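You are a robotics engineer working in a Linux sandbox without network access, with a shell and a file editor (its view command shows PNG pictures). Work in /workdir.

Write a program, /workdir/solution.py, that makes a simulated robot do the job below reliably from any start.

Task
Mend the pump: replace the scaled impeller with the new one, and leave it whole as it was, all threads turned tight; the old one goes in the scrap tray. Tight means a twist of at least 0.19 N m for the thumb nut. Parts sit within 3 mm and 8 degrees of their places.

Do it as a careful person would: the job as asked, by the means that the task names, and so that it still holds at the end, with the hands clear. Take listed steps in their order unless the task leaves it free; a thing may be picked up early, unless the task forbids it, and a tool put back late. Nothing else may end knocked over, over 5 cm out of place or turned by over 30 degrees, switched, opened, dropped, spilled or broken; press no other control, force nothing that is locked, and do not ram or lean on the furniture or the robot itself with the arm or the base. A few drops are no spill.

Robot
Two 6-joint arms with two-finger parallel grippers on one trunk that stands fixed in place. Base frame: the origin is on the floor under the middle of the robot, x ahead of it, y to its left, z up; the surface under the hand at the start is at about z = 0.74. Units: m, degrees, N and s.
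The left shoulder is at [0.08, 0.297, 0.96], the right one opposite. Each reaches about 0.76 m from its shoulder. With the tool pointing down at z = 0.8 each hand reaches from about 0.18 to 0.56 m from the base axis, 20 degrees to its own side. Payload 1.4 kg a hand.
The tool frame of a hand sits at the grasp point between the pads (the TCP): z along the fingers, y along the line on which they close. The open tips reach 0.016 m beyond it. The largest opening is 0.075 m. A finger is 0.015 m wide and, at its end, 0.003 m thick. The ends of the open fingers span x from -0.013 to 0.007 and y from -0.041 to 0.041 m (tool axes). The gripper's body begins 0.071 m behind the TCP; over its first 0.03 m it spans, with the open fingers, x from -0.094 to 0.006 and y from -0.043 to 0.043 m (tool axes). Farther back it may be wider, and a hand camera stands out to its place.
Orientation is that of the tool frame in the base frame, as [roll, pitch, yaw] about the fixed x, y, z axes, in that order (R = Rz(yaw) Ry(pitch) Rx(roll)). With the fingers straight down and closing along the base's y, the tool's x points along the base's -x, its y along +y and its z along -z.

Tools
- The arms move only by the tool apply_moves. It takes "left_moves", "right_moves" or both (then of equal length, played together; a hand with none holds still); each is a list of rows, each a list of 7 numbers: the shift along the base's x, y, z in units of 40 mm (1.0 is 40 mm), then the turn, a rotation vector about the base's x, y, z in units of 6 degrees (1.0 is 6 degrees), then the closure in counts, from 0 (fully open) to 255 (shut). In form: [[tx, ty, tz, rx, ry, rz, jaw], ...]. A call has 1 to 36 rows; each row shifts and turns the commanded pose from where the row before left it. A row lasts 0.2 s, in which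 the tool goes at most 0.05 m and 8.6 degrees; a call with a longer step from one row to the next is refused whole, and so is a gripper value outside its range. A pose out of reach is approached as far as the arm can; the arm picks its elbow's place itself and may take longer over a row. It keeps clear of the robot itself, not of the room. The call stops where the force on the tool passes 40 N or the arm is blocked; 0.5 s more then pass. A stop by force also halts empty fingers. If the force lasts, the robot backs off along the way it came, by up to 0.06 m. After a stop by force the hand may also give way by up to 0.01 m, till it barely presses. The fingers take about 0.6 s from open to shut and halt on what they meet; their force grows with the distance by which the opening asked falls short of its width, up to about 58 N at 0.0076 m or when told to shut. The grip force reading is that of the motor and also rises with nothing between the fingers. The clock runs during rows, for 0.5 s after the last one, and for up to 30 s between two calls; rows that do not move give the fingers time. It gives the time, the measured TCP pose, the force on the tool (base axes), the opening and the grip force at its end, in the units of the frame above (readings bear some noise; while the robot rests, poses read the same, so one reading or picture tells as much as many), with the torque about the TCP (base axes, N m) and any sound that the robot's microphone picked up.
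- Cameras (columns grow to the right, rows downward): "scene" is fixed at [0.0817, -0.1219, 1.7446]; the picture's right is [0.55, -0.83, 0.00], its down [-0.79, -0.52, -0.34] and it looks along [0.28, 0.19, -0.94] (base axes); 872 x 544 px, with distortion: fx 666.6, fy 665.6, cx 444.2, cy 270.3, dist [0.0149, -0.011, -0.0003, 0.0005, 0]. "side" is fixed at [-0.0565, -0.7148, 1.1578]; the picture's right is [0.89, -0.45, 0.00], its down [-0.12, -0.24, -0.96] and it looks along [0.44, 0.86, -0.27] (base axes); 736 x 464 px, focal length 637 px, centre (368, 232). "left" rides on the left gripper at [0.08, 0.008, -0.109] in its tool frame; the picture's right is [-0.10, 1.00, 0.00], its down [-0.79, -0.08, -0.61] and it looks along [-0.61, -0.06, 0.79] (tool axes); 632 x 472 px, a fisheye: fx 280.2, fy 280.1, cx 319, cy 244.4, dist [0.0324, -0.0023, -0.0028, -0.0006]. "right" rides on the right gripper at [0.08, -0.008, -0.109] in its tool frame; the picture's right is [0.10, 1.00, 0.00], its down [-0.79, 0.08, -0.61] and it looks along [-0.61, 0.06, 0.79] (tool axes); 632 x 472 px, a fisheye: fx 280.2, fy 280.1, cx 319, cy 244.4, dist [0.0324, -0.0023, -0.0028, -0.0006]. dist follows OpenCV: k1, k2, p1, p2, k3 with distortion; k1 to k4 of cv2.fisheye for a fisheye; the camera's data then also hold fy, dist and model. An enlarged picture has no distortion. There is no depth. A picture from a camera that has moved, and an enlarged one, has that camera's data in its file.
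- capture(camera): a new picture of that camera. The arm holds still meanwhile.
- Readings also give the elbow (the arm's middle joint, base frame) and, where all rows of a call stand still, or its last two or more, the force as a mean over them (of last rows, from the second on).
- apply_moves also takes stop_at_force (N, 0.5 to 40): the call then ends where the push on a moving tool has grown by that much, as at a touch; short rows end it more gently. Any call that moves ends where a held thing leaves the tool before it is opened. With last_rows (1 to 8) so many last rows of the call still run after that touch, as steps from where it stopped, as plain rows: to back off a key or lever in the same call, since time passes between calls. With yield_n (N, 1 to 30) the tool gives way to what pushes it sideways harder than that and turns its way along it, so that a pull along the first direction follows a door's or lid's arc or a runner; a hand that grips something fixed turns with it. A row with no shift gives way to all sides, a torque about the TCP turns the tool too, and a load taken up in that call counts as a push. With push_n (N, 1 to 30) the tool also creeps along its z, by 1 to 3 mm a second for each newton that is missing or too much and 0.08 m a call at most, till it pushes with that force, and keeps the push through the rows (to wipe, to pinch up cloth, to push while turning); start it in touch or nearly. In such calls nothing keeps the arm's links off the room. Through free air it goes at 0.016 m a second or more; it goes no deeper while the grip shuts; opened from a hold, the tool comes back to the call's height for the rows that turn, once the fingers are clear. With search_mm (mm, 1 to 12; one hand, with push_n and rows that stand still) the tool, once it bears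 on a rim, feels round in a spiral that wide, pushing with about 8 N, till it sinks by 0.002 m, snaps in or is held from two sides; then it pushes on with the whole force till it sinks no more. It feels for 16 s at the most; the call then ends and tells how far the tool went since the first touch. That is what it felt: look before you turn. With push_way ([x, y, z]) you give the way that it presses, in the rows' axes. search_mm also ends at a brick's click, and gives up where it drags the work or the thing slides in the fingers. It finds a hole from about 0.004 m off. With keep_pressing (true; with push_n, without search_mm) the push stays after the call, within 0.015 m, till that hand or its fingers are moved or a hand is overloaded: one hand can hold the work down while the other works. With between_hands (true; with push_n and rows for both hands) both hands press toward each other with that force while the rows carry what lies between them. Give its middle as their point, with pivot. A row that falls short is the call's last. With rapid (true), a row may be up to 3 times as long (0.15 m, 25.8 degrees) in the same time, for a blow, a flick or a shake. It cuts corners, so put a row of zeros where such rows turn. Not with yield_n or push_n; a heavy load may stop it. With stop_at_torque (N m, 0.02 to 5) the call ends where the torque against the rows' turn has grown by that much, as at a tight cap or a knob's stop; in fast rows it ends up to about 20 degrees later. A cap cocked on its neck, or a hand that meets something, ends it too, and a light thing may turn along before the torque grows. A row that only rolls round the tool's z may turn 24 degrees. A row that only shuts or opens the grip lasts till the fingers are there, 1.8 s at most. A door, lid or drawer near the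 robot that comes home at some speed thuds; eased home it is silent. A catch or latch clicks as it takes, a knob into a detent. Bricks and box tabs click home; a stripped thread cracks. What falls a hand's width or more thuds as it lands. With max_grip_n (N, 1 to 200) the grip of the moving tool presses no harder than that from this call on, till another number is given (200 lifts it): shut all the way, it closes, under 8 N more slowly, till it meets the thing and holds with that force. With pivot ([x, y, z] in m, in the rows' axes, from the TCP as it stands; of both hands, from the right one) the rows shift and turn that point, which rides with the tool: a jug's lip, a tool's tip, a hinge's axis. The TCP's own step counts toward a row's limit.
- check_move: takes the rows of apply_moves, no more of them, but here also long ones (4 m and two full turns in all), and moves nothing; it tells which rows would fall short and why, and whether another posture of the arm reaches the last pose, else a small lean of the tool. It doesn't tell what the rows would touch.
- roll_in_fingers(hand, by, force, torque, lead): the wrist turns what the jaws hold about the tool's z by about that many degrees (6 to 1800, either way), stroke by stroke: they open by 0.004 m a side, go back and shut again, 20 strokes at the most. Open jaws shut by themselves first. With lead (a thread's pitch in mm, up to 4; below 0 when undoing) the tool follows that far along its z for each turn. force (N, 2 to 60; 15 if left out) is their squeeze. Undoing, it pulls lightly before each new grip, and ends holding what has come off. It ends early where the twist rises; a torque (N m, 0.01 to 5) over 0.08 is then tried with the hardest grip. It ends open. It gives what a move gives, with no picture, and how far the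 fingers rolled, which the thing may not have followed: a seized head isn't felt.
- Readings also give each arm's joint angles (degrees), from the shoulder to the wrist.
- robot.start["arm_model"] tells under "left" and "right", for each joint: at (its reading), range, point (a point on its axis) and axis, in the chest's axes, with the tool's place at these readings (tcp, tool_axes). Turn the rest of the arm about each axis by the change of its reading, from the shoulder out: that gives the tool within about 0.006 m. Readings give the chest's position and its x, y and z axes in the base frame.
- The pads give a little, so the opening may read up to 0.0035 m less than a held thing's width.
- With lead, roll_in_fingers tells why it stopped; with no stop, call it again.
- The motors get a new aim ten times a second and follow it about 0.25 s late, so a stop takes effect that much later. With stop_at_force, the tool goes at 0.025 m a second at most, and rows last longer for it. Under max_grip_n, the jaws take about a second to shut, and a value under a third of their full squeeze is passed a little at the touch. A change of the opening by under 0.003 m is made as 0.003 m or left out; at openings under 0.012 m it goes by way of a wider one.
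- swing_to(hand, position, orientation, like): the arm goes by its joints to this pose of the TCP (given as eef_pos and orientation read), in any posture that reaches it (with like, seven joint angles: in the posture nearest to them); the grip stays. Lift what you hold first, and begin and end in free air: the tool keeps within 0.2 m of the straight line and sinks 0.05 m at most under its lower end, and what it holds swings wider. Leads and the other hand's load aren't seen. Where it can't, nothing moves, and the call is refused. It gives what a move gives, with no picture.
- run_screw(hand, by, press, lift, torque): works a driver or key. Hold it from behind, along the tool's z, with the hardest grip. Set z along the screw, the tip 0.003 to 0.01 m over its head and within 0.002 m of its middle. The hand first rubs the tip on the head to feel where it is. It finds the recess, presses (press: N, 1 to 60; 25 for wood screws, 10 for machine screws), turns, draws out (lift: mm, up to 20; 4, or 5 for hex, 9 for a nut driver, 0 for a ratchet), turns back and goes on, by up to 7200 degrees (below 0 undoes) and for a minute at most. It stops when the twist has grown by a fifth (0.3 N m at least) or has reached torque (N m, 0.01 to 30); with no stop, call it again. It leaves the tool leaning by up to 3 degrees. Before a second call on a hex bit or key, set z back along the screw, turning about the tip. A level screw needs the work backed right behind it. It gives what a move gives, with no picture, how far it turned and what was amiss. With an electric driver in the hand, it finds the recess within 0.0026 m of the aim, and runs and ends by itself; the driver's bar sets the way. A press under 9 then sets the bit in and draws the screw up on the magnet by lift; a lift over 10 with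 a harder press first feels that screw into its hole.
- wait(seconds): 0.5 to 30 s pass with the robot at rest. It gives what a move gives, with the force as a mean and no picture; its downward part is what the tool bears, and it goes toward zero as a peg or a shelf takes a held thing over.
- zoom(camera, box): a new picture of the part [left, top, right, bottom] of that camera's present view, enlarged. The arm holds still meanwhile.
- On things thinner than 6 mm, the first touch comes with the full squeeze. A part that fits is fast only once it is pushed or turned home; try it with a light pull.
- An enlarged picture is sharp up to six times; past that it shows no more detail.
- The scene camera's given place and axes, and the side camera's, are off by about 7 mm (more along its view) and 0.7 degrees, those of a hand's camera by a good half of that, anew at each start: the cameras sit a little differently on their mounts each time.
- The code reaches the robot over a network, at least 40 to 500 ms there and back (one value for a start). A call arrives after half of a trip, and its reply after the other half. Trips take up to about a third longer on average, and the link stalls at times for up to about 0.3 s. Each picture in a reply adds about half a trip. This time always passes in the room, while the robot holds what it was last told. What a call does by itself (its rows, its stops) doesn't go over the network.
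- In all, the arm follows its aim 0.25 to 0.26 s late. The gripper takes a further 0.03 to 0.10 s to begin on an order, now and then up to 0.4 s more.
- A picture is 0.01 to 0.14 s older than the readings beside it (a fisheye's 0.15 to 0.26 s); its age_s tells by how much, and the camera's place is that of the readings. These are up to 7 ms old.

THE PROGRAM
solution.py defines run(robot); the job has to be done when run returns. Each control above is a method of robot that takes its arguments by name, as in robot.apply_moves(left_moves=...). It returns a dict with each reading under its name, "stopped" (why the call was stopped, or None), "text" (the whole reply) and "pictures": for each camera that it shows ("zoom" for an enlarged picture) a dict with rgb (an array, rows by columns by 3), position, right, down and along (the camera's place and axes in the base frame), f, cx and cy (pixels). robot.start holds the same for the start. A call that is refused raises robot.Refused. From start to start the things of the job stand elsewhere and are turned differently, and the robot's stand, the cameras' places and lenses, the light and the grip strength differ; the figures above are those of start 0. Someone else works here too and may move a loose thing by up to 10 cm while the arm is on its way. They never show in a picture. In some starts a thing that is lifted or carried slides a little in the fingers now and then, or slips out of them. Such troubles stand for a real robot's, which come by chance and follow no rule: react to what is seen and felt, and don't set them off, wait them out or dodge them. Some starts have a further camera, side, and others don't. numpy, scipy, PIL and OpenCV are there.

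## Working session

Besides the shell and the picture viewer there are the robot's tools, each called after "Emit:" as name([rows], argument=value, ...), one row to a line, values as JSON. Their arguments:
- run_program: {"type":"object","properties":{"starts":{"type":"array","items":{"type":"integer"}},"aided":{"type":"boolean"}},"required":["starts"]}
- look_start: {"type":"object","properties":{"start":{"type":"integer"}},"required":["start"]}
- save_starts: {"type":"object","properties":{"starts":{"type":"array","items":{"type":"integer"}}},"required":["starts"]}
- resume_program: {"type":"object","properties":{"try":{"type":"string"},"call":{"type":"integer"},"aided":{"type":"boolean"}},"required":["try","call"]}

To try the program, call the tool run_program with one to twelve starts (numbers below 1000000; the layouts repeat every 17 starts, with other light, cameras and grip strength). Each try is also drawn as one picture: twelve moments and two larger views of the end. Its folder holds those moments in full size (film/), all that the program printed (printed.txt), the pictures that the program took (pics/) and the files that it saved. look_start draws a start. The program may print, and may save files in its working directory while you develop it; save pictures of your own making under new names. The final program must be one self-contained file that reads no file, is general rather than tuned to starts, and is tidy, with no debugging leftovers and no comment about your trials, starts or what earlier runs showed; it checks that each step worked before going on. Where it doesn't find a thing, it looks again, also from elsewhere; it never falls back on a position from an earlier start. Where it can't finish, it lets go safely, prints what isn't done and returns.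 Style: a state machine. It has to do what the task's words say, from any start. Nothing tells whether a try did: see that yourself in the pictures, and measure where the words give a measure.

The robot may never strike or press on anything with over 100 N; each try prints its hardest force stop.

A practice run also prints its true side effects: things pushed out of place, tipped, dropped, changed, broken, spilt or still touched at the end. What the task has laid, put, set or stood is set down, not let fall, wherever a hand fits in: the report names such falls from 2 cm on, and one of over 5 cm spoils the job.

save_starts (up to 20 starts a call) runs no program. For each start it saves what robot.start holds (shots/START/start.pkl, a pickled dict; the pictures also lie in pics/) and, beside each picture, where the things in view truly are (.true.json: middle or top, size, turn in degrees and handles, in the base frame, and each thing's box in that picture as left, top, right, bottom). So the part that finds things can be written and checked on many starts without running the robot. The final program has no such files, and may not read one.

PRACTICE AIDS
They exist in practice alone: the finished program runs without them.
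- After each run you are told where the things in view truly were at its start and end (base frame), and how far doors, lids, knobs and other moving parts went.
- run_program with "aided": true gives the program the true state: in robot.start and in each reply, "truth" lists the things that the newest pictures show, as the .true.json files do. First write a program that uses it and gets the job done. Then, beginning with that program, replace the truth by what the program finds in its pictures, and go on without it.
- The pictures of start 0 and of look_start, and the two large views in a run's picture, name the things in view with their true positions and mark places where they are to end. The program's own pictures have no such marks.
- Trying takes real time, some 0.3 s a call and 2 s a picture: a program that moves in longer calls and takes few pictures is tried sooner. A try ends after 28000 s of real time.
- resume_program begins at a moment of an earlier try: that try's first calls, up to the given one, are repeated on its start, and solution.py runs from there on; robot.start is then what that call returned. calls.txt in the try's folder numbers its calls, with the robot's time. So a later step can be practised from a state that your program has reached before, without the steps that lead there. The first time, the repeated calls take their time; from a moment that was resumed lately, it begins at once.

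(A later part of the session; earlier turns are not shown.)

```bash
cd /workdir; cat src/a_geometry.py src/c_vision.py
```

```text
from enum import Enum, auto
from operator import attrgetter

import cv2
import numpy as np
from scipy.spatial import ConvexHull, cKDTree
from scipy.spatial.transform import Rotation

MM = 0.001
DEG = np.pi / 180
X, Y, Z = np.eye(3)


# ---------------------------------------------------------------- rigid motions

def turn(vector):
    return cv2.Rodrigues(np.asarray(vector, float))[0]


def turn_vector(matrix):
    return Rotation.from_matrix(matrix).as_rotvec()


def pose(position=(0, 0, 0), axes=None):
    result = np.eye(4)
    result[:3, 3] = position
    if axes is not None:
        result[:3, :3] = axes
    return result


def upright(position, yaw=0.0):
    return pose(position, turn(Z * yaw))


def inverse(frame):
    return pose(-frame[:3, :3].T @ frame[:3, 3], frame[:3, :3].T)


def apply(frame, points):
    return np.asarray(points) @ frame[:3, :3].T + frame[:3, 3]


def nudged(frame, step):
    """The frame shifted by step[:3] and turned about its own origin by step[3:]."""
    return pose(frame[:3, 3] + step[:3], turn(step[3:]) @ frame[:3, :3])


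def shifted(frame, shift):
    return pose(frame[:3, 3] + shift, frame[:3, :3])


def difference(frame, other):
    """The step that nudges other into frame."""
    return np.r_[frame[:3, 3] - other[:3, 3], turn_vector(frame[:3, :3] @ other[:3, :3].T)]


def heading(frame):
    return np.arctan2(frame[1, 0], frame[0, 0])


def lean(frame):
    return np.arccos(np.clip(frame[2, 2], -1, 1))


def wrap(angle, period=2 * np.pi):
    return (angle + period / 2) % period - period / 2


def norm(vectors):
    return np.linalg.norm(vectors, axis=-1)


def unit(vectors):
    return vectors / np.maximum(norm(vectors), 1e-12)[..., None]


def grid(centre, half, step):
    """Points on a level square grid, as rows of x, y and z."""
    x, y = (np.arange(-(h // step), h // step + 0.5) * step for h in np.broadcast_to(half, 2))
    return np.add(centre, np.stack(np.meshgrid(x, y, [0.0], indexing="ij"), -1).reshape(-1, 3))


def around(count):
    angles = (np.arange(count) + 0.5) * 2 * np.pi / count
    return np.c_[np.cos(angles), np.sin(angles)]


# ---------------------------------------------------------------- solids

class Solid:
    """A convex body of one colour. trust weighs its outline in a fit."""

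    def __init__(self, corners, colour, trust=1.0, edges=()):
        self.colour, self.trust = colour, trust
        self.corners = np.asarray(corners, float)
        self.planes = np.unique(ConvexHull(self.corners).equations.round(7), axis=0)
        self.edges = edges

    def hit(self, eye, rays):
        """How far along each ray the body is met; infinite where it is missed."""
        slope = rays @ self.planes[:, :3].T
        reach = -(self.planes[:, :3] @ eye + self.planes[:, 3]) / np.where(slope == 0, 1e-12, slope)
        enter = np.where(slope < 0, reach, -np.inf).max(axis=1)
        leave = np.where(slope >= 0, reach, np.inf).min(axis=1)
        return np.where((enter < leave) & (enter > 0), enter, np.inf)

    def gap(self, points):
        """About how far each point lies outside the body."""
        return (points @ self.planes[:, :3].T + self.planes[:, 3]).max(axis=-1)

    def outline(self, eye):
        """Points on the edges, and the edges' directions there."""
        points, directions = [np.empty((0, 3))], [np.empty((0, 3))]
        for first, second, count in self.edges:
            start, end = self.corners[first], self.corners[second]
            points.append(start + np.outer((np.arange(count) + 0.5) / count, end - start))
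            directions.append(np.tile(unit(end - start), (count, 1)))
        return np.vstack(points), np.vstack(directions)


class Rim(Solid):
    """An outline that hides nothing."""

    def hit(self, eye, rays):
        return np.full(len(rays), np.inf)

    def gap(self, points):
        return np.full(len(points), np.inf)


class Cylinder:
    """A round body that begins at foot and runs along one of the part's axes.

    rims tells which of its two ends have a sharp edge.
    """

    def __init__(self, foot, length, radius, colour, trust=1.0, axis=2, count=40, rims=(0, 1)):
        self.colour, self.trust, self.rims = colour, trust, rims
        self.foot, self.length, self.radius = np.asarray(foot, float), length, radius
        self.axis, self.across = np.eye(3)[axis], np.delete(np.eye(3), axis, axis=0)
        self.count = count
        rim = self.foot + radius * around(12) @ self.across
        self.corners = np.vstack([rim, rim + length * self.axis])

    def hit(self, eye, rays):
        centre, flat = self.across @ (eye - self.foot), rays @ self.across.T
        square, half = np.maximum((flat ** 2).sum(axis=1), 1e-12), flat @ centre
        gap = half ** 2 - square * (centre @ centre - self.radius ** 2)
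        root = np.sqrt(np.maximum(gap, 0))
        slope, level = rays @ self.axis + 1e-12, self.axis @ (eye - self.foot)
        ends = np.array([-level / slope, (self.length - level) / slope])
        enter = np.maximum((-half - root) / square, ends.min(axis=0))
        leave = np.minimum((-half + root) / square, ends.max(axis=0))
        return np.where((gap > 0) & (enter < leave) & (enter > 0), enter, np.inf)

    def gap(self, points):
        level = (points - self.foot) @ self.axis
        return np.maximum(norm((points - self.foot) @ self.across.T) - self.radius,
                          np.maximum(-level, level - self.length))

    def outline(self, eye):
        spokes = around(self.count) @ self.across
        rim, tangents = self.foot + self.radius * spokes, np.cross(self.axis, spokes)
        if self.length < MM:
            return rim + self.length * self.axis, tangents
        points = [rim + end * self.length * self.axis for end in self.rims]
        directions = [tangents] * len(points)
        toward = self.across.T @ self.across @ (eye - self.foot)
        cosine = min(self.radius / max(norm(toward), 1e-9), 1.0)
        count = self.count // 3
        heights = np.outer((np.arange(count) + 0.5) / count * self.length, self.axis)
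        for sine in np.array([-1, 1]) * np.sqrt(1 - cosine ** 2):
            spoke = cosine * unit(toward) + sine * np.cross(self.axis, unit(toward))
            points.append(self.foot + self.radius * spoke + heights)
            directions.append(np.tile(self.axis, (count, 1)))
        return np.vstack(points), np.vstack(directions)


def slab(centre, half, heights, colour, trust=1.0, corner=0.0, spacing=3.0, kind=Solid):
    """A plate with square or rounded corners, given in millimetres."""
    steps = np.linspace(0, np.pi / 2, 7) if corner else np.zeros(1)
    ring = np.array([
        np.add(centre, np.multiply(signs, np.subtract(half, corner)))
        + corner * np.array([np.cos(angle + k * np.pi / 2), np.sin(angle + k * np.pi / 2)])
        for k, signs in enumerate([(1, 1), (-1, 1), (-1, -1), (1, -1)]) for angle in steps])
    size = len(ring)
    corners = np.vstack([np.c_[ring, np.full(size, height)] for height in heights])
    pairs = [(size + k, size + (k + 1) % size) for k in range(size)]
    if heights[1] - heights[0] > 1:
        pairs += [(k, (k + 1) % size) for k in range(size)]
        pairs += [] if corner else [(k, size + k) for k in range(size)]
    edges = [(a, b, max(1, round(norm(corners[a] - corners[b]) / spacing))) for a, b in pairs]
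    return kind(corners * MM, colour, trust, edges)


def rod(foot, length, radius, colour, trust=1.0, **options):
    """A cylinder given in millimetres."""
    return Cylinder(np.multiply(foot, MM), length * MM, radius * MM, colour, trust, **options)


def cast(bodies, eye, rays):
    """Distance and colour of what each ray meets first. bodies holds (solids, pose) pairs."""
    depth, colour = np.full(len(rays), np.inf), np.full(len(rays), "", "U8")
    for solids, frame in bodies:
        local_eye, local_rays = apply(inverse(frame), eye), rays @ frame[:3, :3]
        for solid in solids:
            reach = solid.hit(local_eye, local_rays)
            nearer = reach < depth
            depth[nearer], colour[nearer] = reach[nearer], solid.colour
    return depth, colour


def gaps(bodies, points):
    """How far each point lies from the nearest of the bodies."""
    nearest = np.full(len(points), np.inf)
    for solids, frame in bodies:
        local = apply(inverse(frame), points)
        for solid in solids:
            nearest = np.minimum(nearest, solid.gap(local))
    return nearest


# ---------------------------------------------------------------- pictures

# Mean and spread of each colour, as the logarithms of brightness, red / green and
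# green / blue, counted from the bench top's.
COLOURS = {
    "wood": ((0.0, -0.01, 0.01), (0.50, 0.06, 0.09)),
    "brown": ((-0.55, 0.05, 0.08), (0.30, 0.06, 0.09)),
    "black": ((-1.2, -0.18, -0.27), (0.40, 0.10, 0.12)),
    "white": ((0.15, -0.17, -0.23), (0.45, 0.06, 0.08)),
    "brass": ((-0.35, 0.08, 0.60), (0.55, 0.14, 0.24)),
    "red": ((-0.65, 0.85, -0.25), (0.50, 0.35, 0.20)),
}


def tints(rgb):
    logs = np.log(cv2.GaussianBlur(rgb.astype(np.float32), (0, 0), 0.8) + 6)
    return np.stack([logs.mean(axis=-1), logs[..., 0] - logs[..., 1], logs[..., 1] - logs[..., 2]], -1)


def camera_pose(picture):
    axes = np.array([picture["right"], picture["down"], picture["along"]]).T
    return pose(picture["position"], Rotation.from_matrix(axes).as_matrix())


def sample(image, pixels):
    """Bilinear values of an image at an array of (column, row) pairs."""
    flat = (pixels.reshape(-1, 2) - 0.5).astype(np.float32)
    lookup = np.resize(flat, (len(flat) // 1024 + 1, 1024, 2))
    values = cv2.remap(image, lookup, None, cv2.INTER_LINEAR, borderMode=cv2.BORDER_REPLICATE)
    return values.reshape(-1, *image.shape[2:])[:len(flat)].reshape(pixels.shape[:-1] + image.shape[2:])


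class View:
    """A picture, the pose of its camera, and the colour that the bench has in that camera."""

    def __init__(self, picture, frame, bench=None):
        self.picture, self.frame, self.bench = picture, frame, bench
        self.size = np.array(picture["rgb"].shape[1::-1])
        self.smooth = cv2.GaussianBlur(picture["rgb"].astype(np.float32), (0, 0), 0.8)
        self.shares = None

    @property
    def eye(self):
        return self.frame[:3, 3]

    def project(self, points):
        picture = self.picture
        x, y, z = np.moveaxis((np.asarray(points) - self.eye) @ self.frame[:3, :3], -1, 0)
        if picture.get("model") == "fisheye":
            off_axis = np.hypot(x, y) + 1e-12
            angle = np.arctan2(off_axis, z)
            scale = angle * np.polyval([*picture["dist"][::-1], 1], angle ** 2) / off_axis
            x, y = x * scale, y * scale
        else:
            x, y = x / np.maximum(z, MM), y / np.maximum(z, MM)
            if picture.get("model") == "radial":
                k1, k2, p1, p2, k3 = picture["dist"]
                square = np.minimum(x * x + y * y, 2)
                scale = np.polyval([k3, k2, k1, 1], square)
                x, y = (x * scale + 2 * p1 * x * y + p2 * (square + 2 * x * x),
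                        y * scale + 2 * p2 * x * y + p1 * (square + 2 * y * y))
        return np.stack([picture["cx"] + picture["f"] * x,
                         picture["cy"] + picture.get("fy", picture["f"]) * y], -1)

    def contains(self, pixels, border=4):
        return ((pixels > border) & (pixels < self.size - border)).all(axis=-1)

    def pixels_per_metre(self, point):
        along = unit(point - self.eye)
        across = unit(np.cross(along, self.frame[:3, 1]))
        return norm(self.project(point + MM * across) - self.project(point)) / MM

    def share(self, colour):
        """For each pixel, how likely it is to show that colour."""
        if self.shares is None:
            tint = tints(self.picture["rgb"]) - self.bench
            odds = {name: np.exp(-0.5 * (((tint - mean) / spread) ** 2).sum(axis=-1))
                    for name, (mean, spread) in COLOURS.items()}
            total = sum(odds.values()) + 0.01
            self.shares = {name: (odd / total).astype(np.float32) for name, odd in odds.items()}
        return self.shares[colour]

    def bench_colour(self, points):
        """The commonest warm colour among these points on the bench."""
        pixels = self.project(points)
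        tint = sample(tints(self.picture["rgb"]), pixels[self.contains(pixels)])
        return np.median(tint[tint[:, 1] + tint[:, 2] > 0.3], axis=0)

    def box_round(self, centre, radius):
        along = unit(centre - self.eye)
        across = unit(np.cross(along, self.frame[:3, 1]))
        pixels = self.project(centre + radius * around(12) @ np.array([across, np.cross(along, across)]))
        low = np.clip(pixels.min(axis=0), 0, self.size - 40)
        return [int(v) for v in (*low, *np.clip(pixels.max(axis=0), low + 40, self.size))]


# ---------------------------------------------------------------- fitting a model to pictures

class Edges:
    """Points of an outline, and the steps in colour that a picture has across each of them."""

    def __init__(self, view, points, directions, trust, reach, sides=()):
        self.view, self.points, self.trust = view, points, trust
        self.pixels = view.project(points)
        along = unit(view.project(points + 0.1 * MM * directions) - self.pixels)
        self.across = along[:, ::-1] * (-1, 1)
        steps = np.arange(-int(reach) - 2, int(reach) + 3.0)
        line = self.pixels[:, None] + steps[:, None] * self.across[:, None]
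        profile = sum(sample(view.smooth, line + k * along[:, None]) for k in (-1.5, 0, 1.5)) / 3
        slope = norm(profile[:, 2:] - profile[:, :-2]) / 2
        before, peak, after = slope[:, :-2], slope[:, 1:-1], slope[:, 2:]
        self.offsets = steps[2:-2] + np.clip(
            (before - after) / 2 / np.minimum(before - 2 * peak + after, -1e-6), -0.5, 0.5)
        self.strength = np.where((peak > before) & (peak >= after) & (peak > 1.2), np.minimum(peak, 25), 0)
        for sign, colours in zip((1, -1), sides):
            for colour in COLOURS.keys() & set(colours):
                chosen = colours == colour
                beside = line[chosen, 2:-2] + 3 * sign * self.across[chosen, None]
                self.strength[chosen] *= 0.3 + 0.7 * sample(view.share(colour), beside)

    def match(self, points, tolerance):
        """Distance in pixels from each moved point to its edge, and the weight that it gets."""
        moved = ((self.view.project(points) - self.pixels) * self.across).sum(axis=1)
        misses = self.offsets - moved[:, None]
        best = (np.sqrt(self.strength) * np.exp(-0.5 * (misses / tolerance) ** 2)).argmax(axis=1)
        rows = np.arange(len(points))
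        miss, strength = misses[rows, best], self.strength[rows, best]
        return miss, np.minimum(strength / 6, 1) / (1 + (miss / tolerance / 0.6) ** 2) ** 2

    def contrast(self, points):
        """How strong the picture's edges are within half a millimetre of the moved points: 0 to 1."""
        if not len(points):
            return 0.0
        moved = ((self.view.project(points) - self.pixels) * self.across).sum(axis=1)
        tolerance = max(0.5 * MM * self.view.pixels_per_metre(points.mean(axis=0)), 1)
        near = np.exp(-0.5 * ((self.offsets - moved[:, None]) / tolerance) ** 2)
        return (self.strength / 25 * near).max(axis=1) @ self.trust / self.trust.sum()

    def slopes(self, points, pivot):
        """Pixels across the edge for each part of a small motion about the pivot."""
        pixels = self.view.project(points)
        shift = np.array([((self.view.project(points + 1e-5 * axis) - pixels) * self.across).sum(axis=1)
                          for axis in (X, Y, Z)]).T / 1e-5
        return np.hstack([shift, np.cross(points - pivot, shift)])


def model_edges(view, solids, frame, others, reach):
    """The edges of a model that this view can see."""
    eye, scene = view.eye, [(solids, frame), *others]
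    outlines = [(solid, *solid.outline(apply(inverse(frame), eye))) for solid in solids if solid.trust]
    points = apply(frame, np.vstack([outline[1] for outline in outlines]))
    directions = np.vstack([outline[2] for outline in outlines]) @ frame[:3, :3].T
    trust = np.concatenate([np.full(len(outline[1]), outline[0].trust) for outline in outlines])
    distance, rays = norm(points - eye), unit(points - eye)
    aside = unit(np.cross(rays, directions)) * (
        2.0 / view.pixels_per_metre(points.mean(axis=0)) / norm(points.mean(axis=0) - eye))
    depth, colour = cast(scene, eye, unit(np.vstack([rays + aside, rays - aside, rays + aside / 20, rays - aside / 20])))
    depth, colour = depth.reshape(4, -1) - distance, colour.reshape(4, -1)
    cover = cast(others, eye, unit(np.vstack([rays + 2.5 * aside, rays - 2.5 * aside])))[0].reshape(2, -1)
    seen = ((depth[2:].max(axis=0) > -0.5 * MM) & (depth[:2].min(axis=0) > -12 * MM)
            & (cover.min(axis=0) > distance - 3 * MM) & view.contains(view.project(points)))
    trust = trust * np.where(colour[0] != colour[1], 1, np.where(depth[:2].max(axis=0) > 3 * MM, 0.5, 0.25))
    return Edges(view, points[seen], directions[seen], trust[seen], reach, colour[:2, seen])


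def about(pivot, step):
    """A motion that turns about the pivot and shifts."""
    return nudged(pose(pivot), step) @ pose(-pivot)


class Fit:
    """A model's pose and that pose's information.

    score is the share of the model's edges that the pictures show; merit also counts their contrast.
    """

    def __init__(self, frame, score=0.0, merit=0.0, information=None, points=0.0):
        self.frame, self.score, self.merit = frame, score, merit
        self.information, self.points = information, points


MERIT = attrgetter("merit")


def fit_edges(views, edges_at, guess, spread, pivot, frame, ranges):
    """Moves a model until its edges lie on those of the pictures, holding it near the guess.

    edges_at(view, frame, reach) gives the model's edges; ranges are search widths in mm.
    """
    prior = np.diag(1 / np.square(spread)) if np.ndim(spread) == 1 else np.linalg.inv(spread)
    handle = inverse(guess) @ pose(pivot)
    for width in ranges:
        reaches = [max(width * MM * view.pixels_per_metre(frame[:3, 3] + 0.01 * Z), 2 + 1.5 * width)
                   for view in views]
        found = [edges_at(view, frame, reach) for view, reach in zip(views, reaches)]
        motion = np.eye(4)
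        for _ in range(5):
            centre = (motion @ frame @ handle)[:3, 3]
            information, pull = np.zeros((6, 6)), np.zeros(6)
            agreeing = total = 0.0
            for edges, reach in zip(found, reaches):
                points = apply(motion, edges.points)
                miss, weight = edges.match(points, 0.4 * reach)
                slopes = edges.slopes(points, centre)
                weighted = slopes.T * weight * edges.trust / (0.4 * reach) ** 2
                information, pull = information + weighted @ slopes, pull + weighted @ miss
                agreeing += edges.trust @ ((np.abs(miss) < 0.45 * reach) & (weight > 0.06))
                total += edges.trust.sum()
            astray = difference(motion @ frame @ handle, pose(pivot))
            motion = about(centre, np.linalg.solve(information + prior, pull - prior @ astray)) @ motion
        frame = motion @ frame
    score = agreeing / max(total, 1e-6)
    return Fit(frame, score, score + found[0].contrast(apply(motion, found[0].points)), information, total)


def colour_spots(view, solids, frame, others, across):
    """Visible points on a model and just round it, their colours, and +1 on it or -1 beside it."""
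    corners = apply(frame, np.vstack([solid.corners for solid in solids]))
    centre = (corners.min(axis=0) + corners.max(axis=0)) / 2
    along = unit(centre - view.eye)
    right = unit(np.cross(along, view.frame[:3, 1]))
    axes = np.array([right, np.cross(along, right)])
    flat = (corners - view.eye) @ axes.T / ((corners - view.eye) @ along)[:, None]
    border = 0.15 * np.ptp(flat, axis=0).mean()
    mesh = np.meshgrid(*np.linspace(flat.min(axis=0) - border, flat.max(axis=0) + border, across).T)
    rays = unit(along + np.stack(mesh, -1).reshape(-1, 2) @ axes)
    depth, colour = cast([(solids, frame)], view.eye, rays)
    cover, backdrop = cast(others, view.eye, rays)
    on = np.isfinite(depth)
    names = [name for name in colour[on] if name in COLOURS and name != "wood"]
    main = max(sorted(set(names)), key=names.count) if names else "wood"
    near = cv2.dilate(on.reshape(across, across).astype(np.uint8), np.ones((5, 5), np.uint8)).ravel() > 0
    depth = np.where(on, depth, norm(centre - view.eye))
    keep = near & (cover > depth) & np.where(on, np.isin(colour, list(COLOURS)), backdrop != main)
    weight = np.where(on, np.where(colour == "wood", 0.2, 1.0), -0.5)
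    return (view.eye + rays * depth[:, None])[keep], np.where(on, colour, main)[keep], weight[keep]


def edge_maps(view, tolerance):
    """For eight directions, how clearly an edge runs across it within so many pixels of each pixel."""
    dx, dy = (cv2.Sobel(view.smooth, cv2.CV_32F, k, 1 - k) / 8 for k in (1, 0))
    disc = cv2.getStructuringElement(cv2.MORPH_ELLIPSE, (2 * int(tolerance) + 1,) * 2)
    slopes = [norm(dx * np.float32(np.cos(angle)) + dy * np.float32(np.sin(angle)))
              for angle in np.arange(8) * np.pi / 8]
    maps = [cv2.dilate(np.clip((slopes[k] - 2 * slopes[k - 4] - 1) / 4, 0, 1), disc) for k in range(8)]
    return [cv2.GaussianBlur(maps[k] - 0.5 * maps[k - 4], (0, 0), 0.5 + tolerance / 2) for k in range(8)]


class Template:
    """What a model in one pose looks like, for trying it quickly in many poses near that one."""

    def __init__(self, view, maps, solids, frame, others, across):
        self.view, self.maps = view, maps
        self.spots, self.colours, self.weight = colour_spots(view, solids, frame, others, across)
        edges = model_edges(view, solids, frame, others, 1)
        chosen = slice(None, None, len(edges.points) // (6 * across) + 1)
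        self.points, self.trust = edges.points[chosen], edges.trust[chosen]
        self.directions = np.round(np.arctan2(*edges.across[chosen].T[::-1]) / (np.pi / 8)).astype(int) % 8

    def merit(self, move):
        """How well the picture's colours and edges suit it; move turns points into one row of points per pose."""
        view, pixels = self.view, self.view.project(move(self.spots))
        share = np.zeros(pixels.shape[:2])
        for colour in set(self.colours):
            share[:, self.colours == colour] = sample(view.share(colour), pixels[:, self.colours == colour])
        inside = view.contains(pixels, 1)
        seen = np.maximum(inside @ np.abs(self.weight), 0.6 * np.abs(self.weight).sum() + 1e-6)
        merit = ((2 * share - 1) * inside) @ self.weight / seen
        for k in set(self.directions):
            pixels = view.project(move(self.points[self.directions == k]))
            merit += ((sample(self.maps[k], pixels) * view.contains(pixels))
                      @ self.trust[self.directions == k] / self.trust.sum())
        return merit


def fit_roughly(view, solids, guess, spread, pivot, others):
    """A rough pose, from a shrinking random search for the one that best suits colours and edges."""
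    maps = edge_maps(view, 0.8 * MM * view.pixels_per_metre(guess[:3, 3]))
    template = Template(view, maps, solids, guess, others, 20 + len(solids) // 2)
    random = np.random.default_rng(0)
    covariance = np.diag(np.square(spread)) if np.ndim(spread) == 1 else spread
    prior, mean = np.linalg.inv(covariance), np.zeros(6)
    for count in [800] + [150] * 8:
        steps = random.multivariate_normal(mean, covariance, count)
        turns = Rotation.from_rotvec(steps[:, 3:]).as_matrix().transpose(0, 2, 1)
        merit = template.merit(lambda points: (points - pivot) @ turns + pivot + steps[:, None, :3])
        best = steps[np.argsort(merit - 0.003 * ((steps @ prior) * steps).sum(axis=1))[-15:]]
        covariance = 0.3 * covariance + 0.7 * (best - mean).T @ (best - mean) / len(best)
        mean = best.mean(axis=0)
    return about(pivot, mean) @ guess


def locate(view, solids, guess, spread, others=(), pivot=None, riders=(), close=False):
    """The pose of a model near a guess. others may hide it, and so may riders, which move with it.

    Unless the guess is known to be close, a rough search gives a second start for the fit.
    """
    def hiding(frame):
        return [*others, *((body, frame @ inverse(guess) @ place) for body, place in riders)]

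    def fit_from(start, *ranges):
        return fit_edges([view], lambda _, frame, reach: model_edges(view, solids, frame, hiding(frame), reach),
                         guess, spread, pivot, start, ranges)

    pivot = guess[:3, 3] if pivot is None else pivot
    if close:
        return fit_from(guess, 1.2, 0.7)
    fit = fit_from(guess, 3.0, 2.0, 1.2, 0.7)
    if fit.score < 0.88:
        rough = fit_roughly(view, solids, guess, spread, pivot, hiding(guess))
        fit = max(fit, fit_from(rough, 2.0, 1.2, 0.7, 0.7), key=MERIT)
    return fit


def locate_fingers(views, widths):
    """The pose of the tool in views that are given in its own supposed frame."""
    def edges_at(view, frame, reach):
        points, directions = finger_outline(widths[views.index(view)], view.eye)
        points = apply(frame, points)
        seen = view.contains(view.project(points))
        return Edges(view, points[seen], directions[seen] @ frame[:3, :3].T, np.ones(seen.sum()), reach)

    random = np.random.default_rng(0)
    mean, covariance = np.zeros(3), np.eye(3) * (5 * MM) ** 2
    for count in [600] + [150] * 5:
        shifts, contrast = random.multivariate_normal(mean, covariance, count), 0
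        for view in views:
            edges = edges_at(view, np.eye(4), 1)
            pixels = view.project(edges.points + shifts[:, None])
            contrast += np.abs(sample(view.share("black"), pixels + 4 * edges.across)
                               - sample(view.share("black"), pixels - 4 * edges.across)).sum(axis=1)
        best = shifts[np.argsort(contrast)[-12:]]
        covariance = 0.2 * covariance + 0.8 * (best - mean).T @ (best - mean) / len(best)
        mean = best.mean(axis=0)
    return fit_edges(views, edges_at, np.eye(4), [5 * MM] * 3 + [0.3 * DEG] * 3, views[0].eye,
                     pose(mean), (2.0, 1.0, 0.5))
```

```bash
cd /workdir; cat dev/trace_job.py; cat dev/lg.sh; cat dev/build.py; cat dev/ed.py; cat dev/cases.py; cat dev/env.sh
```

```text
"""Runs the job with logging (dev.txt), overlays (ov/) and checkpoints (ck/STEP_cCALL.pkl)."""
import lib, io, functools, traceback
from lib import *
class Tap:
    def __init__(s,robot): s.r=robot; s.start=robot.start; s.calls=0; s.log=[]; s.Refused=robot.Refused; s.t=0
    def __getstate__(s): return dict(start=s.start,calls=s.calls,log=[],t=s.t)
    def __setstate__(s,d): s.__dict__.update(d)
    def attach(s,robot): s.r=robot; s.Refused=robot.Refused
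    def __getattr__(s,name):
        if name.startswith('_') or name=='r': raise AttributeError(name)
        def call(**kw):
            rep=getattr(s.r,name)(**kw); s.calls+=1; s.t=rep.get('t',s.t)
            s.log.append((s.calls,name,kw,{k:v for k,v in rep.items() if k!='pictures'}))
            if rep.get('truth'): LAST['truth']=rep['truth']
            if rep.get('stopped') or rep.get('heard'): log('   !!',rep.get('stopped'),rep.get('heard'))
            return rep
        return call
CONST={n:getattr(lib,n) for n in ('NUT','HOUSING','OLD_IMPELLER','NEW_IMPELLER','STAND','TRAY')}
CONST.update({n+'.solids':c.solids for n,c in list(CONST.items()) if isinstance(c,Shape)})
CONST.update({f'{n}.g{k}':g for n,c in list(CONST.items()) if isinstance(c,Shape) for k,g in enumerate(c.grips)})
class P(pickle.Pickler):
    def persistent_id(s,o): return next((n for n,c in CONST.items() if c is o),None)
class Un(pickle.Unpickler):
    def persistent_load(s,n): return CONST[n]
def restore(path): return Un(open(path,'rb')).load()
LOG=None; TAP=None; LAST={}
def log(*a):
    if LOG: print(f'c{TAP.calls} t{TAP.t:.0f}',*a,file=LOG,flush=True)
def fr(F): return 'None' if F is None else f'{mm(F[:3,3])} lean {dg(lean(F))} yaw {dg(heading(F))}'
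def truth(part,F):
    """true place of the thing nearest to F, in the pump frame"""
    L=[x for x in LAST.get('truth',[]) if 'centre' in x and x['name'].split()[-1]==part.name.split()[-1] and (part.name==x['name'] or 'impeller' not in part.name)]
    if not L: return ''
    o=LAST.setdefault('origin',None)
    if o is None:
        c=next((x['centre'] for x in TAP.start.get('truth',[]) if x['name']=='scaled impeller'),None)
        if c is None: return ''
        o=LAST['origin']=np.array([c[0],c[1],.74])
    ref=np.zeros(3) if F is None else F[:3,3]
    x=min(L,key=lambda x:norm(x['centre']-o-ref)); c=x['centre']-o
    return f" TRUE {mm(np.r_[c[:2],x['foot_top_z'][0]-.74])} tilt {x.get('tilt')} yaw {x['yaw']+90}"
def hs(h): return f"tip {mm(tip_of(h.tool))} yaw {dg(facing(h.tool))} p {dg(pitch_of(h.tool))} w {mm(h.width)} F {np.round(h.reply[h.name+'_force'],0)}"
def after(owner,name,report):
    f=getattr(owner,name)
    @functools.wraps(f)
    def g(*a,**k):
        pre=(a[0].tool if isinstance(a[0],Arm) else None); t0=time.process_time()
        try: r=f(*a,**k)
        except Trouble as e:
            if name in('spot','check_hold','pick','insert'): report(pre,'TROUBLE',*a,**k)
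            raise
        LAST['cpu']=time.process_time()-t0; report(pre,r,*a,**k); return r
    setattr(owner,name,g)
def picture(tag):
    best=LAST.pop('best',None)
    if best and LOG:
        v,s,f,o=best
        try: shot(f'ov/{TAP.calls:04d}_{tag}',overlay(v,[(s,f.frame)],o))
        except Exception: pass
        return f'score {f.score:.2f} n {f.points:.0f}'
    return ''
def on_locate(pre,f,view,solids,guess,spread,others=(),*a,**k):
    b=LAST.get('best')
    if b is None or b[0] is not view or f.merit>b[2].merit: LAST['best']=(view,solids,f,others)
def install():
    after(lib,'locate',on_locate)
    after(lib,'locate_fingers',lambda pre,f,*a:log('  fingers',round(f.score,2),mm(f.frame[:3,3])))
    after(Hand,'try_sight',lambda pre,r,h:log('  sight',h.name[0],r,picture('sight'),np.round(difference(h.tool@pose(TIP),pre@pose(TIP))*U,1)))
    after(Hand,'spot',lambda pre,r,h,p:log('  spot',p.name,r or '',picture('spot'),fr(p.frame),truth(p,p.frame)))
    after(Hand,'check_hold',lambda pre,r,h:log('  hold',r if isinstance(r,str) else '',picture('hold'),fr(h.carried),'rel',mm(apply(h.hold,Z*h.grip.height)),truth(h.part,h.carried)))
    after(Hand,'is_bare',lambda pre,r,h,g:log('  bare',r,mm(g[:2,3])))
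    after(Hand,'pick',lambda pre,r,h,p,g,t:log('  pick',h.name[0],p.name,r,hs(h),'plan',mm(tip_of(t))))
    after(Hand,'align',lambda pre,r,h,*a:log('  align',fr(h.carried)))
    after(Hand,'insert',lambda pre,r,h,g:log('  insert',r or '',fr(h.carried),hs(h)))
    after(Hand,'press',lambda pre,r,h,g,f:log('  press',fr(h.carried),hs(h)))
    after(Hand,'pull_off',lambda pre,r,h:log('  pulled',fr(h.carried),hs(h)))
    after(Hand,'let_go',lambda pre,r,h:log('  let_go',fr(pre@h.hold),hs(h)))
    after(Hand,'stroke',lambda pre,r,h,n,p,a,b,s,*x:log('  stroke',h.name[0],f'z {mm(n.frame[2,3])} grip {s} tz {h.twist} drift {mm(h.drift)}',hs(h)))
    after(Job,'plan_strokes',lambda pre,r,j,n:log('  strokes',r[0].name,dg(np.array(r[1:])),f"cpu {LAST['cpu']:.1f}"))
    after(Job,'find',lambda pre,r,j,p,c,v:log('  find',p.name,c.name,picture('find'),fr(p.frame),truth(p,p.frame),f"cpu {LAST['cpu']:.1f}"))
    after(Job,'find_pump',lambda pre,r,j:log('  pump',picture('pump'),fr(inverse(j.hands[0].calibration.base))))
def run(real,ck=None,until=None):
    global LOG,TAP
    os.makedirs('ov',exist_ok=True); os.makedirs('ck',exist_ok=True); LOG=open('dev.txt','a'); install()
    if ck: job=restore(ck); TAP=job.robot; TAP.attach(real)
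    else: TAP=Tap(real); job=Job(TAP)
    step=Job.step
    class Halt(Exception): pass
    def traced(j):
        P(open(f'ck/{j.steps:02d}_c{TAP.calls}.pkl','wb')).dump(j)
        if until is not None and j.steps>=until: raise Halt
        log(f'STEP {j.steps}',j.state.name,f'cpu {time.process_time():.0f}'); step(j)
    Job.step=traced
    lib.print=lambda *a:log("PRINT",*a)
    try: job.run(); log('END',job.state.name,f'cpu {time.process_time():.0f}')
    except Halt: pass
    except Exception: log(traceback.format_exc()); raise
    finally: pickle.dump(TAP.log,open('calls.pkl','wb'))
#!/bin/bash
# lg.sh run [from_call] [to_call] : compact log without strokes
grep -v "${SKIP:-stroke [lr]}" /workdir/runs/$1/dev.txt | awk -v a=${2:-0} -v b=${3:-99999} '{n=substr($1,2)+0} n>=a && n<=b' | sed 's/; the commanded pose is now the measured one//; s/  */ /g; s/\[ /[/g; s/ \]/]/g; s/score //; s/thumb //; s/^\(c[0-9]*\) t[0-9]*/\1/' | grep -v "PRINT.*stopped" | cut -c1-165
"""build.py final -> solution.py from src;  build.py dev [checkpoint] [until] -> traced stub"""
import sys,glob
if sys.argv[1]=='final':
    open('/workdir/solution.py','w').write('\n'.join(open(f).read() for f in sorted(glob.glob('/workdir/src/[a-z]_*.py'))))
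else:
    import time,os,shutil
    snap=f'/workdir/dev/snap/{int(time.time())}'; os.makedirs(snap)
    for f in glob.glob('/workdir/src/[a-z]_*.py'): shutil.copy(f,snap)
    ck=repr(sys.argv[2]) if len(sys.argv)>2 and sys.argv[2]!='-' else None; until=sys.argv[3] if len(sys.argv)>3 else 'None'
    open('/workdir/solution.py','w').write(f"import sys,os; sys.path.insert(0,'/workdir/dev'); os.environ['SRC']='{snap}'\nimport trace_job\ndef run(robot): trace_job.run(robot,{ck},{until})\n")
def sub(f,a,b,n=1):
    f='/workdir/src/'+f if '/' not in f else f
    s=open(f).read(); assert s.count(a)==n or (n==0 and s.count(a)),(f,a,s.count(a)); open(f,'w').write(s.replace(a,b))
def cut(f,a,b,new):
    """replace from the start of a up to (not including) b"""
    f='/workdir/src/'+f if '/' not in f else f
    s=open(f).read(); assert s.count(a)==1,(f,a,s.count(a)); i=s.index(a); j=len(s) if b is None else s.index(b,i+1); open(f,'w').write(s[:i]+new+s[j:])
import sys; sys.path.insert(0,'/workdir/dev')
from lib import *
def cases(kind,runs='023_*'):
    for f in sorted(glob.glob(f'/workdir/runs/{runs}/cases/*_{kind}.pkl')):
        d=loadp(f); d['id']=f.split('/')[3][-6:]+':'+str(d['call']); d['dir']=f.split('/cases')[0]; yield d
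def world_of(d):
    w=World()
    for p,(F,held) in zip(w.parts,d['frames']): p.frame=F; p.holder=held or None
    return w
def view_of(d,tool=None):
    return View(load(d['pic']),(d['tool'] if tool is None else tool)@d['mount'],d['bench'])
def body_of(d,w,tool=None):
    t=d['tool'] if tool is None else tool
    return gripper(t,d['width'])+([(w.parts[d['held']].solids,t@d['hold'])] if d['held'] is not None else [])
export PYTHONPATH=$PYTHONPATH:/workdir/dev OMP_NUM_THREADS=1 OPENBLAS_NUM_THREADS=1; cd /workdir
```

```bash
cd /workdir; for r in 023_start0 023_start1 023_start3 023_start7; do echo == $r; grep -E "^(==|##|STATE|.*step)" runs/$r/dev.txt | head -60 | cut -c1-140; done 2>/dev/null | head -150
```

```text
== 023_start0
== 023_start1
== 023_start3
== 023_start7
```

```bash
cd /workdir; dev/lg.sh 023_start0 | head -70
```

```text
c0 STEP 0 FIND_PUMP cpu 0
c4 pump 0.88 n 759 [461.8 83.9 740.] lean 0.0 yaw 0.4
c4 STEP 1 FIND_PARTS cpu 4
c6 find scrap tray scene 0.96 n 95 [0.6 168.7 -2.3] lean 0.9 yaw -2.2 TRUE [0. 168. 0.] tilt 0 yaw -2.0 cpu 2.3
c7 find new impeller scene 0.93 n 230 [-179.2 -103.4 -0.7] lean 0.0 yaw 58.0 TRUE [-179. -103. 0.] tilt 0 yaw 238.0 cpu 3.4
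c7 STEP 2 CALIBRATE cpu 10
c12 fingers 0.97 [1.2 1.1 -1.3]
c14 sight l True 0.80 n 493 [-2.8 1.7 -2.9 0.7 5.7 3.8]
c16 sight l True 0.88 n 439 [0.5 -0.2 -1.4 0.2 0.1 0.]
c18 sight l True 0.96 n 398 [-0.4 -1.3 0. 0.2 0.2 -0.]
c24 fingers 0.98 [4.1 -2. -6.9]
c26 sight r False 0.59 n 517 [0. 0. 0. 0. 0. 0.]
c28 sight r True 0.79 n 562 [5.2 -16.9 1.9 -3.3 -1.3 1.7]
c30 sight r True 0.94 n 443 [-0.2 0.2 -0.8 -0.4 0.2 -0.]
c32 sight r False 0.26 n 458 [0. 0. 0. 0. 0. 0.]
c32 STEP 3 UNSCREW_NUT cpu 15
c32 strokes left [15. -107.4 62.6] cpu 0.3
c35 sight l True 0.90 n 449 [0.5 -1.1 1.2 0. -0. 0.2]
c36 spot nut 0.91 n 126 [-0.3 54.2 117.] lean 0.9 yaw -0.0 TRUE [0. 54. 116.] tilt 0 yaw 0.0
c48 spot nut 0.90 n 86 [-0.8 54.2 117.8] lean 0.7 yaw 0.0 TRUE [0. 54. 118.] tilt 0 yaw 131.0
c59 spot nut 0.93 n 83 [-0.9 53.9 120.5] lean 0.7 yaw 0.0 TRUE [0. 54. 121.] tilt 0 yaw 261.0
c70 hold 0.92 n 84 [-121.8 115. 45.7] lean 0.4 yaw -89.3 rel [1.5 0. 8.7] TRUE [-121. 112. 43.] tilt 0 yaw -37.0
c71 bare True [-120. 115.]
c74 let_go [-122. 115.7 1.5] lean 0.4 yaw -89.9 tip [-118.1 114.1 3.2] yaw -26.5 p 15.7 w 38.2 F [-2. 1. 7.]
c76 spot nut 0.94 n 124 [-120.8 114.8 2.1] lean 0.9 yaw -90.1 TRUE [-120. 112. 0.] tilt 0 yaw -38.0
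c76 STEP 4 UNSCREW_NUT cpu 17
c76 strokes left [25. -119.3 50.7] cpu 0.4
c78 sight l False 0.31 n 495 [0. 0. 0. 0. 0. 0.]
c79 spot nut 0.94 n 128 [-4.1 -55.2 116.7] lean 0.3 yaw -4.9 TRUE [0. -54. 116.] tilt 0 yaw 0.0
c79 PRINT UNSCREW_NUT: the nut is not on its stud
c79 STEP 5 RECOVER cpu 19
c80 STEP 6 LIFT_HOUSING cpu 19
c82 sight l True 0.90 n 527 [0.1 -0.2 0.6 -0. -0. -0.]
c83 spot housing 0.91 n 314 [-0.1 -0. 80.2] lean 0.0 yaw -0.0 TRUE [-14. 0. 80.] tilt 0 yaw 0.0
c86 pick l housing True tip [2.4 -0.4 119.8] yaw -29.5 p 14.9 w 28.8 F [-1. 1. 2.] plan [2. -1.2 121.3]
c87 !! stopped in row 6 (left hand): the force on the tool passed its limit at 40 N (the readings are from after the stop) None
c87 STEP 7 RECOVER cpu 20
c87 STEP 8 LIFT_HOUSING cpu 20
c88 !! stopped in row 5 (left hand): the force on the tool passed its limit at 40 N (the readings are from after the stop) None
c88 STEP 9 RECOVER cpu 20
c88 STEP 10 LIFT_HOUSING cpu 20
c89 !! stopped in row 6 (left hand): the force on the tool passed its limit at 40 N (the readings are from after the stop) None
c89 STEP 11 RECOVER cpu 20
c89 STEP 12 LIFT_HOUSING cpu 20
c90 !! stopped in row 5 (left hand): the force on the tool passed its limit at 40 N (the readings are from after the stop) None
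c90 STEP 13 RECOVER cpu 20
c90 STEP 14 LIFT_HOUSING cpu 20
c91 !! stopped in row 5 (left hand): the force on the tool passed its limit at 40 N (the readings are from after the stop) None
c91 STEP 15 RECOVER cpu 20
c91 STEP 16 LIFT_HOUSING cpu 20
c92 !! stopped in row 5 (left hand): the force on the tool passed its limit at 40 N (the readings are from after the stop) None
c92 STEP 17 RECOVER cpu 20
c92 STEP 18 LIFT_HOUSING cpu 20
c93 !! stopped in row 5 (left hand): the force on the tool passed its limit at 40 N (the readings are from after the stop) None
c93 STEP 19 RECOVER cpu 20
c93 STEP 20 LIFT_HOUSING cpu 20
c94 !! stopped in row 5 (left hand): the force on the tool passed its limit at 40 N (the readings are from after the stop) None
c94 STEP 21 RECOVER cpu 20
c94 STEP 22 LIFT_HOUSING cpu 20
c95 !! stopped in row 5 (left hand): the force on the tool passed its limit at 40 N (the readings are from after the stop) None
c95 STEP 23 RECOVER cpu 20
c95 STEP 24 LIFT_HOUSING cpu 20
c96 !! stopped in row 5 (left hand): the force on the tool passed its limit at 40 N (the readings are from after the stop) None
c96 STEP 25 RECOVER cpu 20
c96 STEP 26 LIFT_HOUSING cpu 21
c97 !! stopped in row 5 (left hand): the force on the tool passed its limit at 40 N (the readings are from after the stop) None
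c97 STEP 27 RECOVER cpu 21
c97 STEP 28 LIFT_HOUSING cpu 21
c98 !! stopped in row 5 (left hand): the force on the tool passed its limit at 40 N (the readings are from after the stop) None
c98 STEP 29 RECOVER cpu 21
```

```bash
cd /workdir; for r in 023_start1 023_start3 023_start7; do echo == $r; grep -E "STEP|PRINT" runs/$r/dev.txt | sed 's/; the commanded pose is now the measured one//' | cut -c1-110 | head -42; done
```

```text
== 023_start1
c0 t0 STEP 0 FIND_PUMP cpu 1
c4 t5 STEP 1 FIND_PARTS cpu 4
c7 t5 STEP 2 CALIBRATE cpu 10
c28 t53 STEP 3 UNSCREW_NUT cpu 13
c71 t167 STEP 4 UNSCREW_NUT cpu 16
c113 t276 STEP 5 LIFT_HOUSING cpu 19
c127 t294 STEP 6 SCRAP_OLD cpu 20
c142 t315 PRINT SCRAP_OLD: stopped in row 2 (right hand): the arm was blocked
c142 t315 STEP 7 RECOVER cpu 23
c146 t317 STEP 8 SCRAP_OLD cpu 25
c160 t337 PRINT SCRAP_OLD: stopped in row 2 (right hand): the arm was blocked
c160 t337 STEP 9 RECOVER cpu 29
c164 t339 STEP 10 SCRAP_OLD cpu 30
c176 t357 PRINT SCRAP_OLD: stopped in row 2 (right hand): the arm was blocked
c176 t357 STEP 11 RECOVER cpu 34
c180 t360 STEP 12 SCRAP_OLD cpu 35
c192 t378 PRINT SCRAP_OLD: stopped in row 2 (right hand): the arm was blocked
c192 t378 STEP 13 RECOVER cpu 38
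c196 t380 STEP 14 SCRAP_OLD cpu 40
c208 t398 PRINT SCRAP_OLD: stopped in row 2 (right hand): the arm was blocked
c208 t398 STEP 15 RECOVER cpu 43
c212 t400 STEP 16 SCRAP_OLD cpu 45
c224 t418 PRINT SCRAP_OLD: stopped in row 2 (right hand): the arm was blocked
c224 t418 STEP 17 RECOVER cpu 48
c228 t421 STEP 18 SCRAP_OLD cpu 49
c240 t439 PRINT SCRAP_OLD: stopped in row 2 (right hand): the arm was blocked
c240 t439 STEP 19 RECOVER cpu 53
c244 t442 STEP 20 SCRAP_OLD cpu 54
c255 t458 PRINT SCRAP_OLD: stopped in row 2 (right hand): the arm was blocked
c255 t458 STEP 21 RECOVER cpu 58
c259 t461 STEP 22 SCRAP_OLD cpu 59
c272 t480 PRINT SCRAP_OLD: stopped in row 2 (right hand): the arm was blocked
c272 t480 STEP 23 RECOVER cpu 63
c276 t482 STEP 24 SCRAP_OLD cpu 64
c288 t500 PRINT SCRAP_OLD: stopped in row 2 (right hand): the arm was blocked
c288 t500 STEP 25 RECOVER cpu 68
c292 t503 STEP 26 SCRAP_OLD cpu 70
c304 t521 PRINT SCRAP_OLD: stopped in row 2 (right hand): the arm was blocked
c304 t521 STEP 27 RECOVER cpu 73
c308 t523 STEP 28 SCRAP_OLD cpu 74
c320 t541 PRINT SCRAP_OLD: stopped in row 2 (right hand): the arm was blocked
c320 t541 STEP 29 RECOVER cpu 78
== 023_start3
c0 t0 STEP 0 FIND_PUMP cpu 0
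c4 t7 STEP 1 FIND_PARTS cpu 4
c7 t7 STEP 2 CALIBRATE cpu 10
c30 t66 STEP 3 UNSCREW_NUT cpu 14
c72 t178 STEP 4 UNSCREW_NUT cpu 17
c113 t288 STEP 5 LIFT_HOUSING cpu 19
c127 t307 STEP 6 SCRAP_OLD cpu 21
c139 t332 PRINT SCRAP_OLD: stopped in row 2 (left hand): the arm was blocked
c139 t332 STEP 7 RECOVER cpu 24
c143 t334 STEP 8 SCRAP_OLD cpu 26
c156 t355 PRINT SCRAP_OLD: stopped in row 2 (left hand): the arm was blocked
c156 t355 STEP 9 RECOVER cpu 29
c160 t357 STEP 10 SCRAP_OLD cpu 30
c173 t377 PRINT SCRAP_OLD: stopped in row 2 (left hand): the arm was blocked
c173 t377 STEP 11 RECOVER cpu 33
c177 t380 STEP 12 SCRAP_OLD cpu 35
c189 t399 PRINT SCRAP_OLD: stopped in row 2 (left hand): the arm was blocked
c189 t399 STEP 13 RECOVER cpu 38
c193 t401 STEP 14 SCRAP_OLD cpu 39
c204 t420 PRINT SCRAP_OLD: stopped in row 2 (left hand): the arm was blocked
c204 t420 STEP 15 RECOVER cpu 42
c208 t422 STEP 16 SCRAP_OLD cpu 45
c219 t441 PRINT SCRAP_OLD: stopped in row 2 (left hand): the arm was blocked
c219 t441 STEP 17 RECOVER cpu 48
c223 t444 STEP 18 SCRAP_OLD cpu 49
c236 t464 PRINT SCRAP_OLD: stopped in row 2 (left hand): the arm was blocked
c236 t464 STEP 19 RECOVER cpu 52
c240 t467 STEP 20 SCRAP_OLD cpu 54
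c258 t494 STEP 21 FIT_NEW cpu 61
c278 t528 STEP 22 FIT_HOUSING cpu 65
c318 t576 STEP 23 START_NUT cpu 68
c367 t630 PRINT START_NUT: the thumb nut does not go on
c367 t630 STEP 24 RECOVER cpu 74
c371 t634 PRINT RECOVER: the thumb nut is not where it was
c371 t634 STEP 25 RECOVER cpu 77
c372 t639 STEP 26 FIND_PARTS cpu 77
c376 t643 STEP 27 START_NUT cpu 79
c378 t654 PRINT START_NUT: the thumb nut is not where it was
c378 t654 STEP 28 RECOVER cpu 82
c379 t657 STEP 29 FIND_PARTS cpu 82
c383 t662 STEP 30 START_NUT cpu 85
c385 t673 PRINT START_NUT: the thumb nut is not where it was
== 023_start7
c0 t0 STEP 0 FIND_PUMP cpu 0
c4 t7 STEP 1 FIND_PARTS cpu 4
c7 t7 STEP 2 CALIBRATE cpu 10
c30 t64 STEP 3 UNSCREW_NUT cpu 13
c73 t181 STEP 4 UNSCREW_NUT cpu 16
c119 t301 STEP 5 LIFT_HOUSING cpu 19
c122 t305 PRINT LIFT_HOUSING: the housing is not where it was
c122 t305 STEP 6 RECOVER cpu 37
c123 t325 STEP 7 FIND_PARTS cpu 37
c126 t329 STEP 8 LIFT_HOUSING cpu 39
c140 t350 STEP 9 SCRAP_OLD cpu 41
c156 t378 PRINT SCRAP_OLD: the scrap tray is not where it was
c156 t378 STEP 10 RECOVER cpu 48
c156 t378 STEP 11 FIND_PARTS cpu 48
c159 t386 STEP 12 SCRAP_OLD cpu 50
c167 t401 STEP 13 FIT_NEW cpu 52
c198 t443 STEP 14 FIT_HOUSING cpu 56
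c229 t481 STEP 15 START_NUT cpu 60
c297 t549 PRINT START_NUT: the thumb nut does not go on
c297 t549 STEP 16 RECOVER cpu 65
c301 t553 STEP 17 TIGHTEN_NUT cpu 66
c336 t665 PRINT TIGHTEN_NUT: stopped in row 9 (right hand): the held thing left the tool
c336 t665 STEP 18 RECOVER cpu 68
c337 t666 STEP 19 TIGHTEN_NUT cpu 68
c343 t676 PRINT TIGHTEN_NUT: stopped in row 9 (right hand): the held thing left the tool
c343 t676 STEP 20 RECOVER cpu 69
c344 t678 STEP 21 TIGHTEN_NUT cpu 70
c360 t707 STEP 22 START_NUT cpu 72
c440 t791 PRINT START_NUT: the thumb nut does not go on
c440 t791 STEP 23 RECOVER cpu 78
c440 t791 STEP 24 TIGHTEN_NUT cpu 78
c446 t803 PRINT TIGHTEN_NUT: stopped in row 9 (right hand): the held thing left the tool
c446 t803 STEP 25 RECOVER cpu 79
c447 t804 STEP 26 FIND_PARTS cpu 79
c454 t808 STEP 27 TIGHTEN_NUT cpu 86
c460 t830 PRINT TIGHTEN_NUT: stopped in row 9 (right hand): the held thing left the tool
c460 t830 STEP 28 RECOVER cpu 87
c461 t831 STEP 29 TIGHTEN_NUT cpu 87
c467 t842 PRINT TIGHTEN_NUT: stopped in row 8 (right hand): the held thing left the tool
c467 t842 STEP 30 RECOVER cpu 88
c468 t843 STEP 31 TIGHTEN_NUT cpu 88
c475 t854 PRINT TIGHTEN_NUT: stopped in row 10 (right hand): the held thing left the tool
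```

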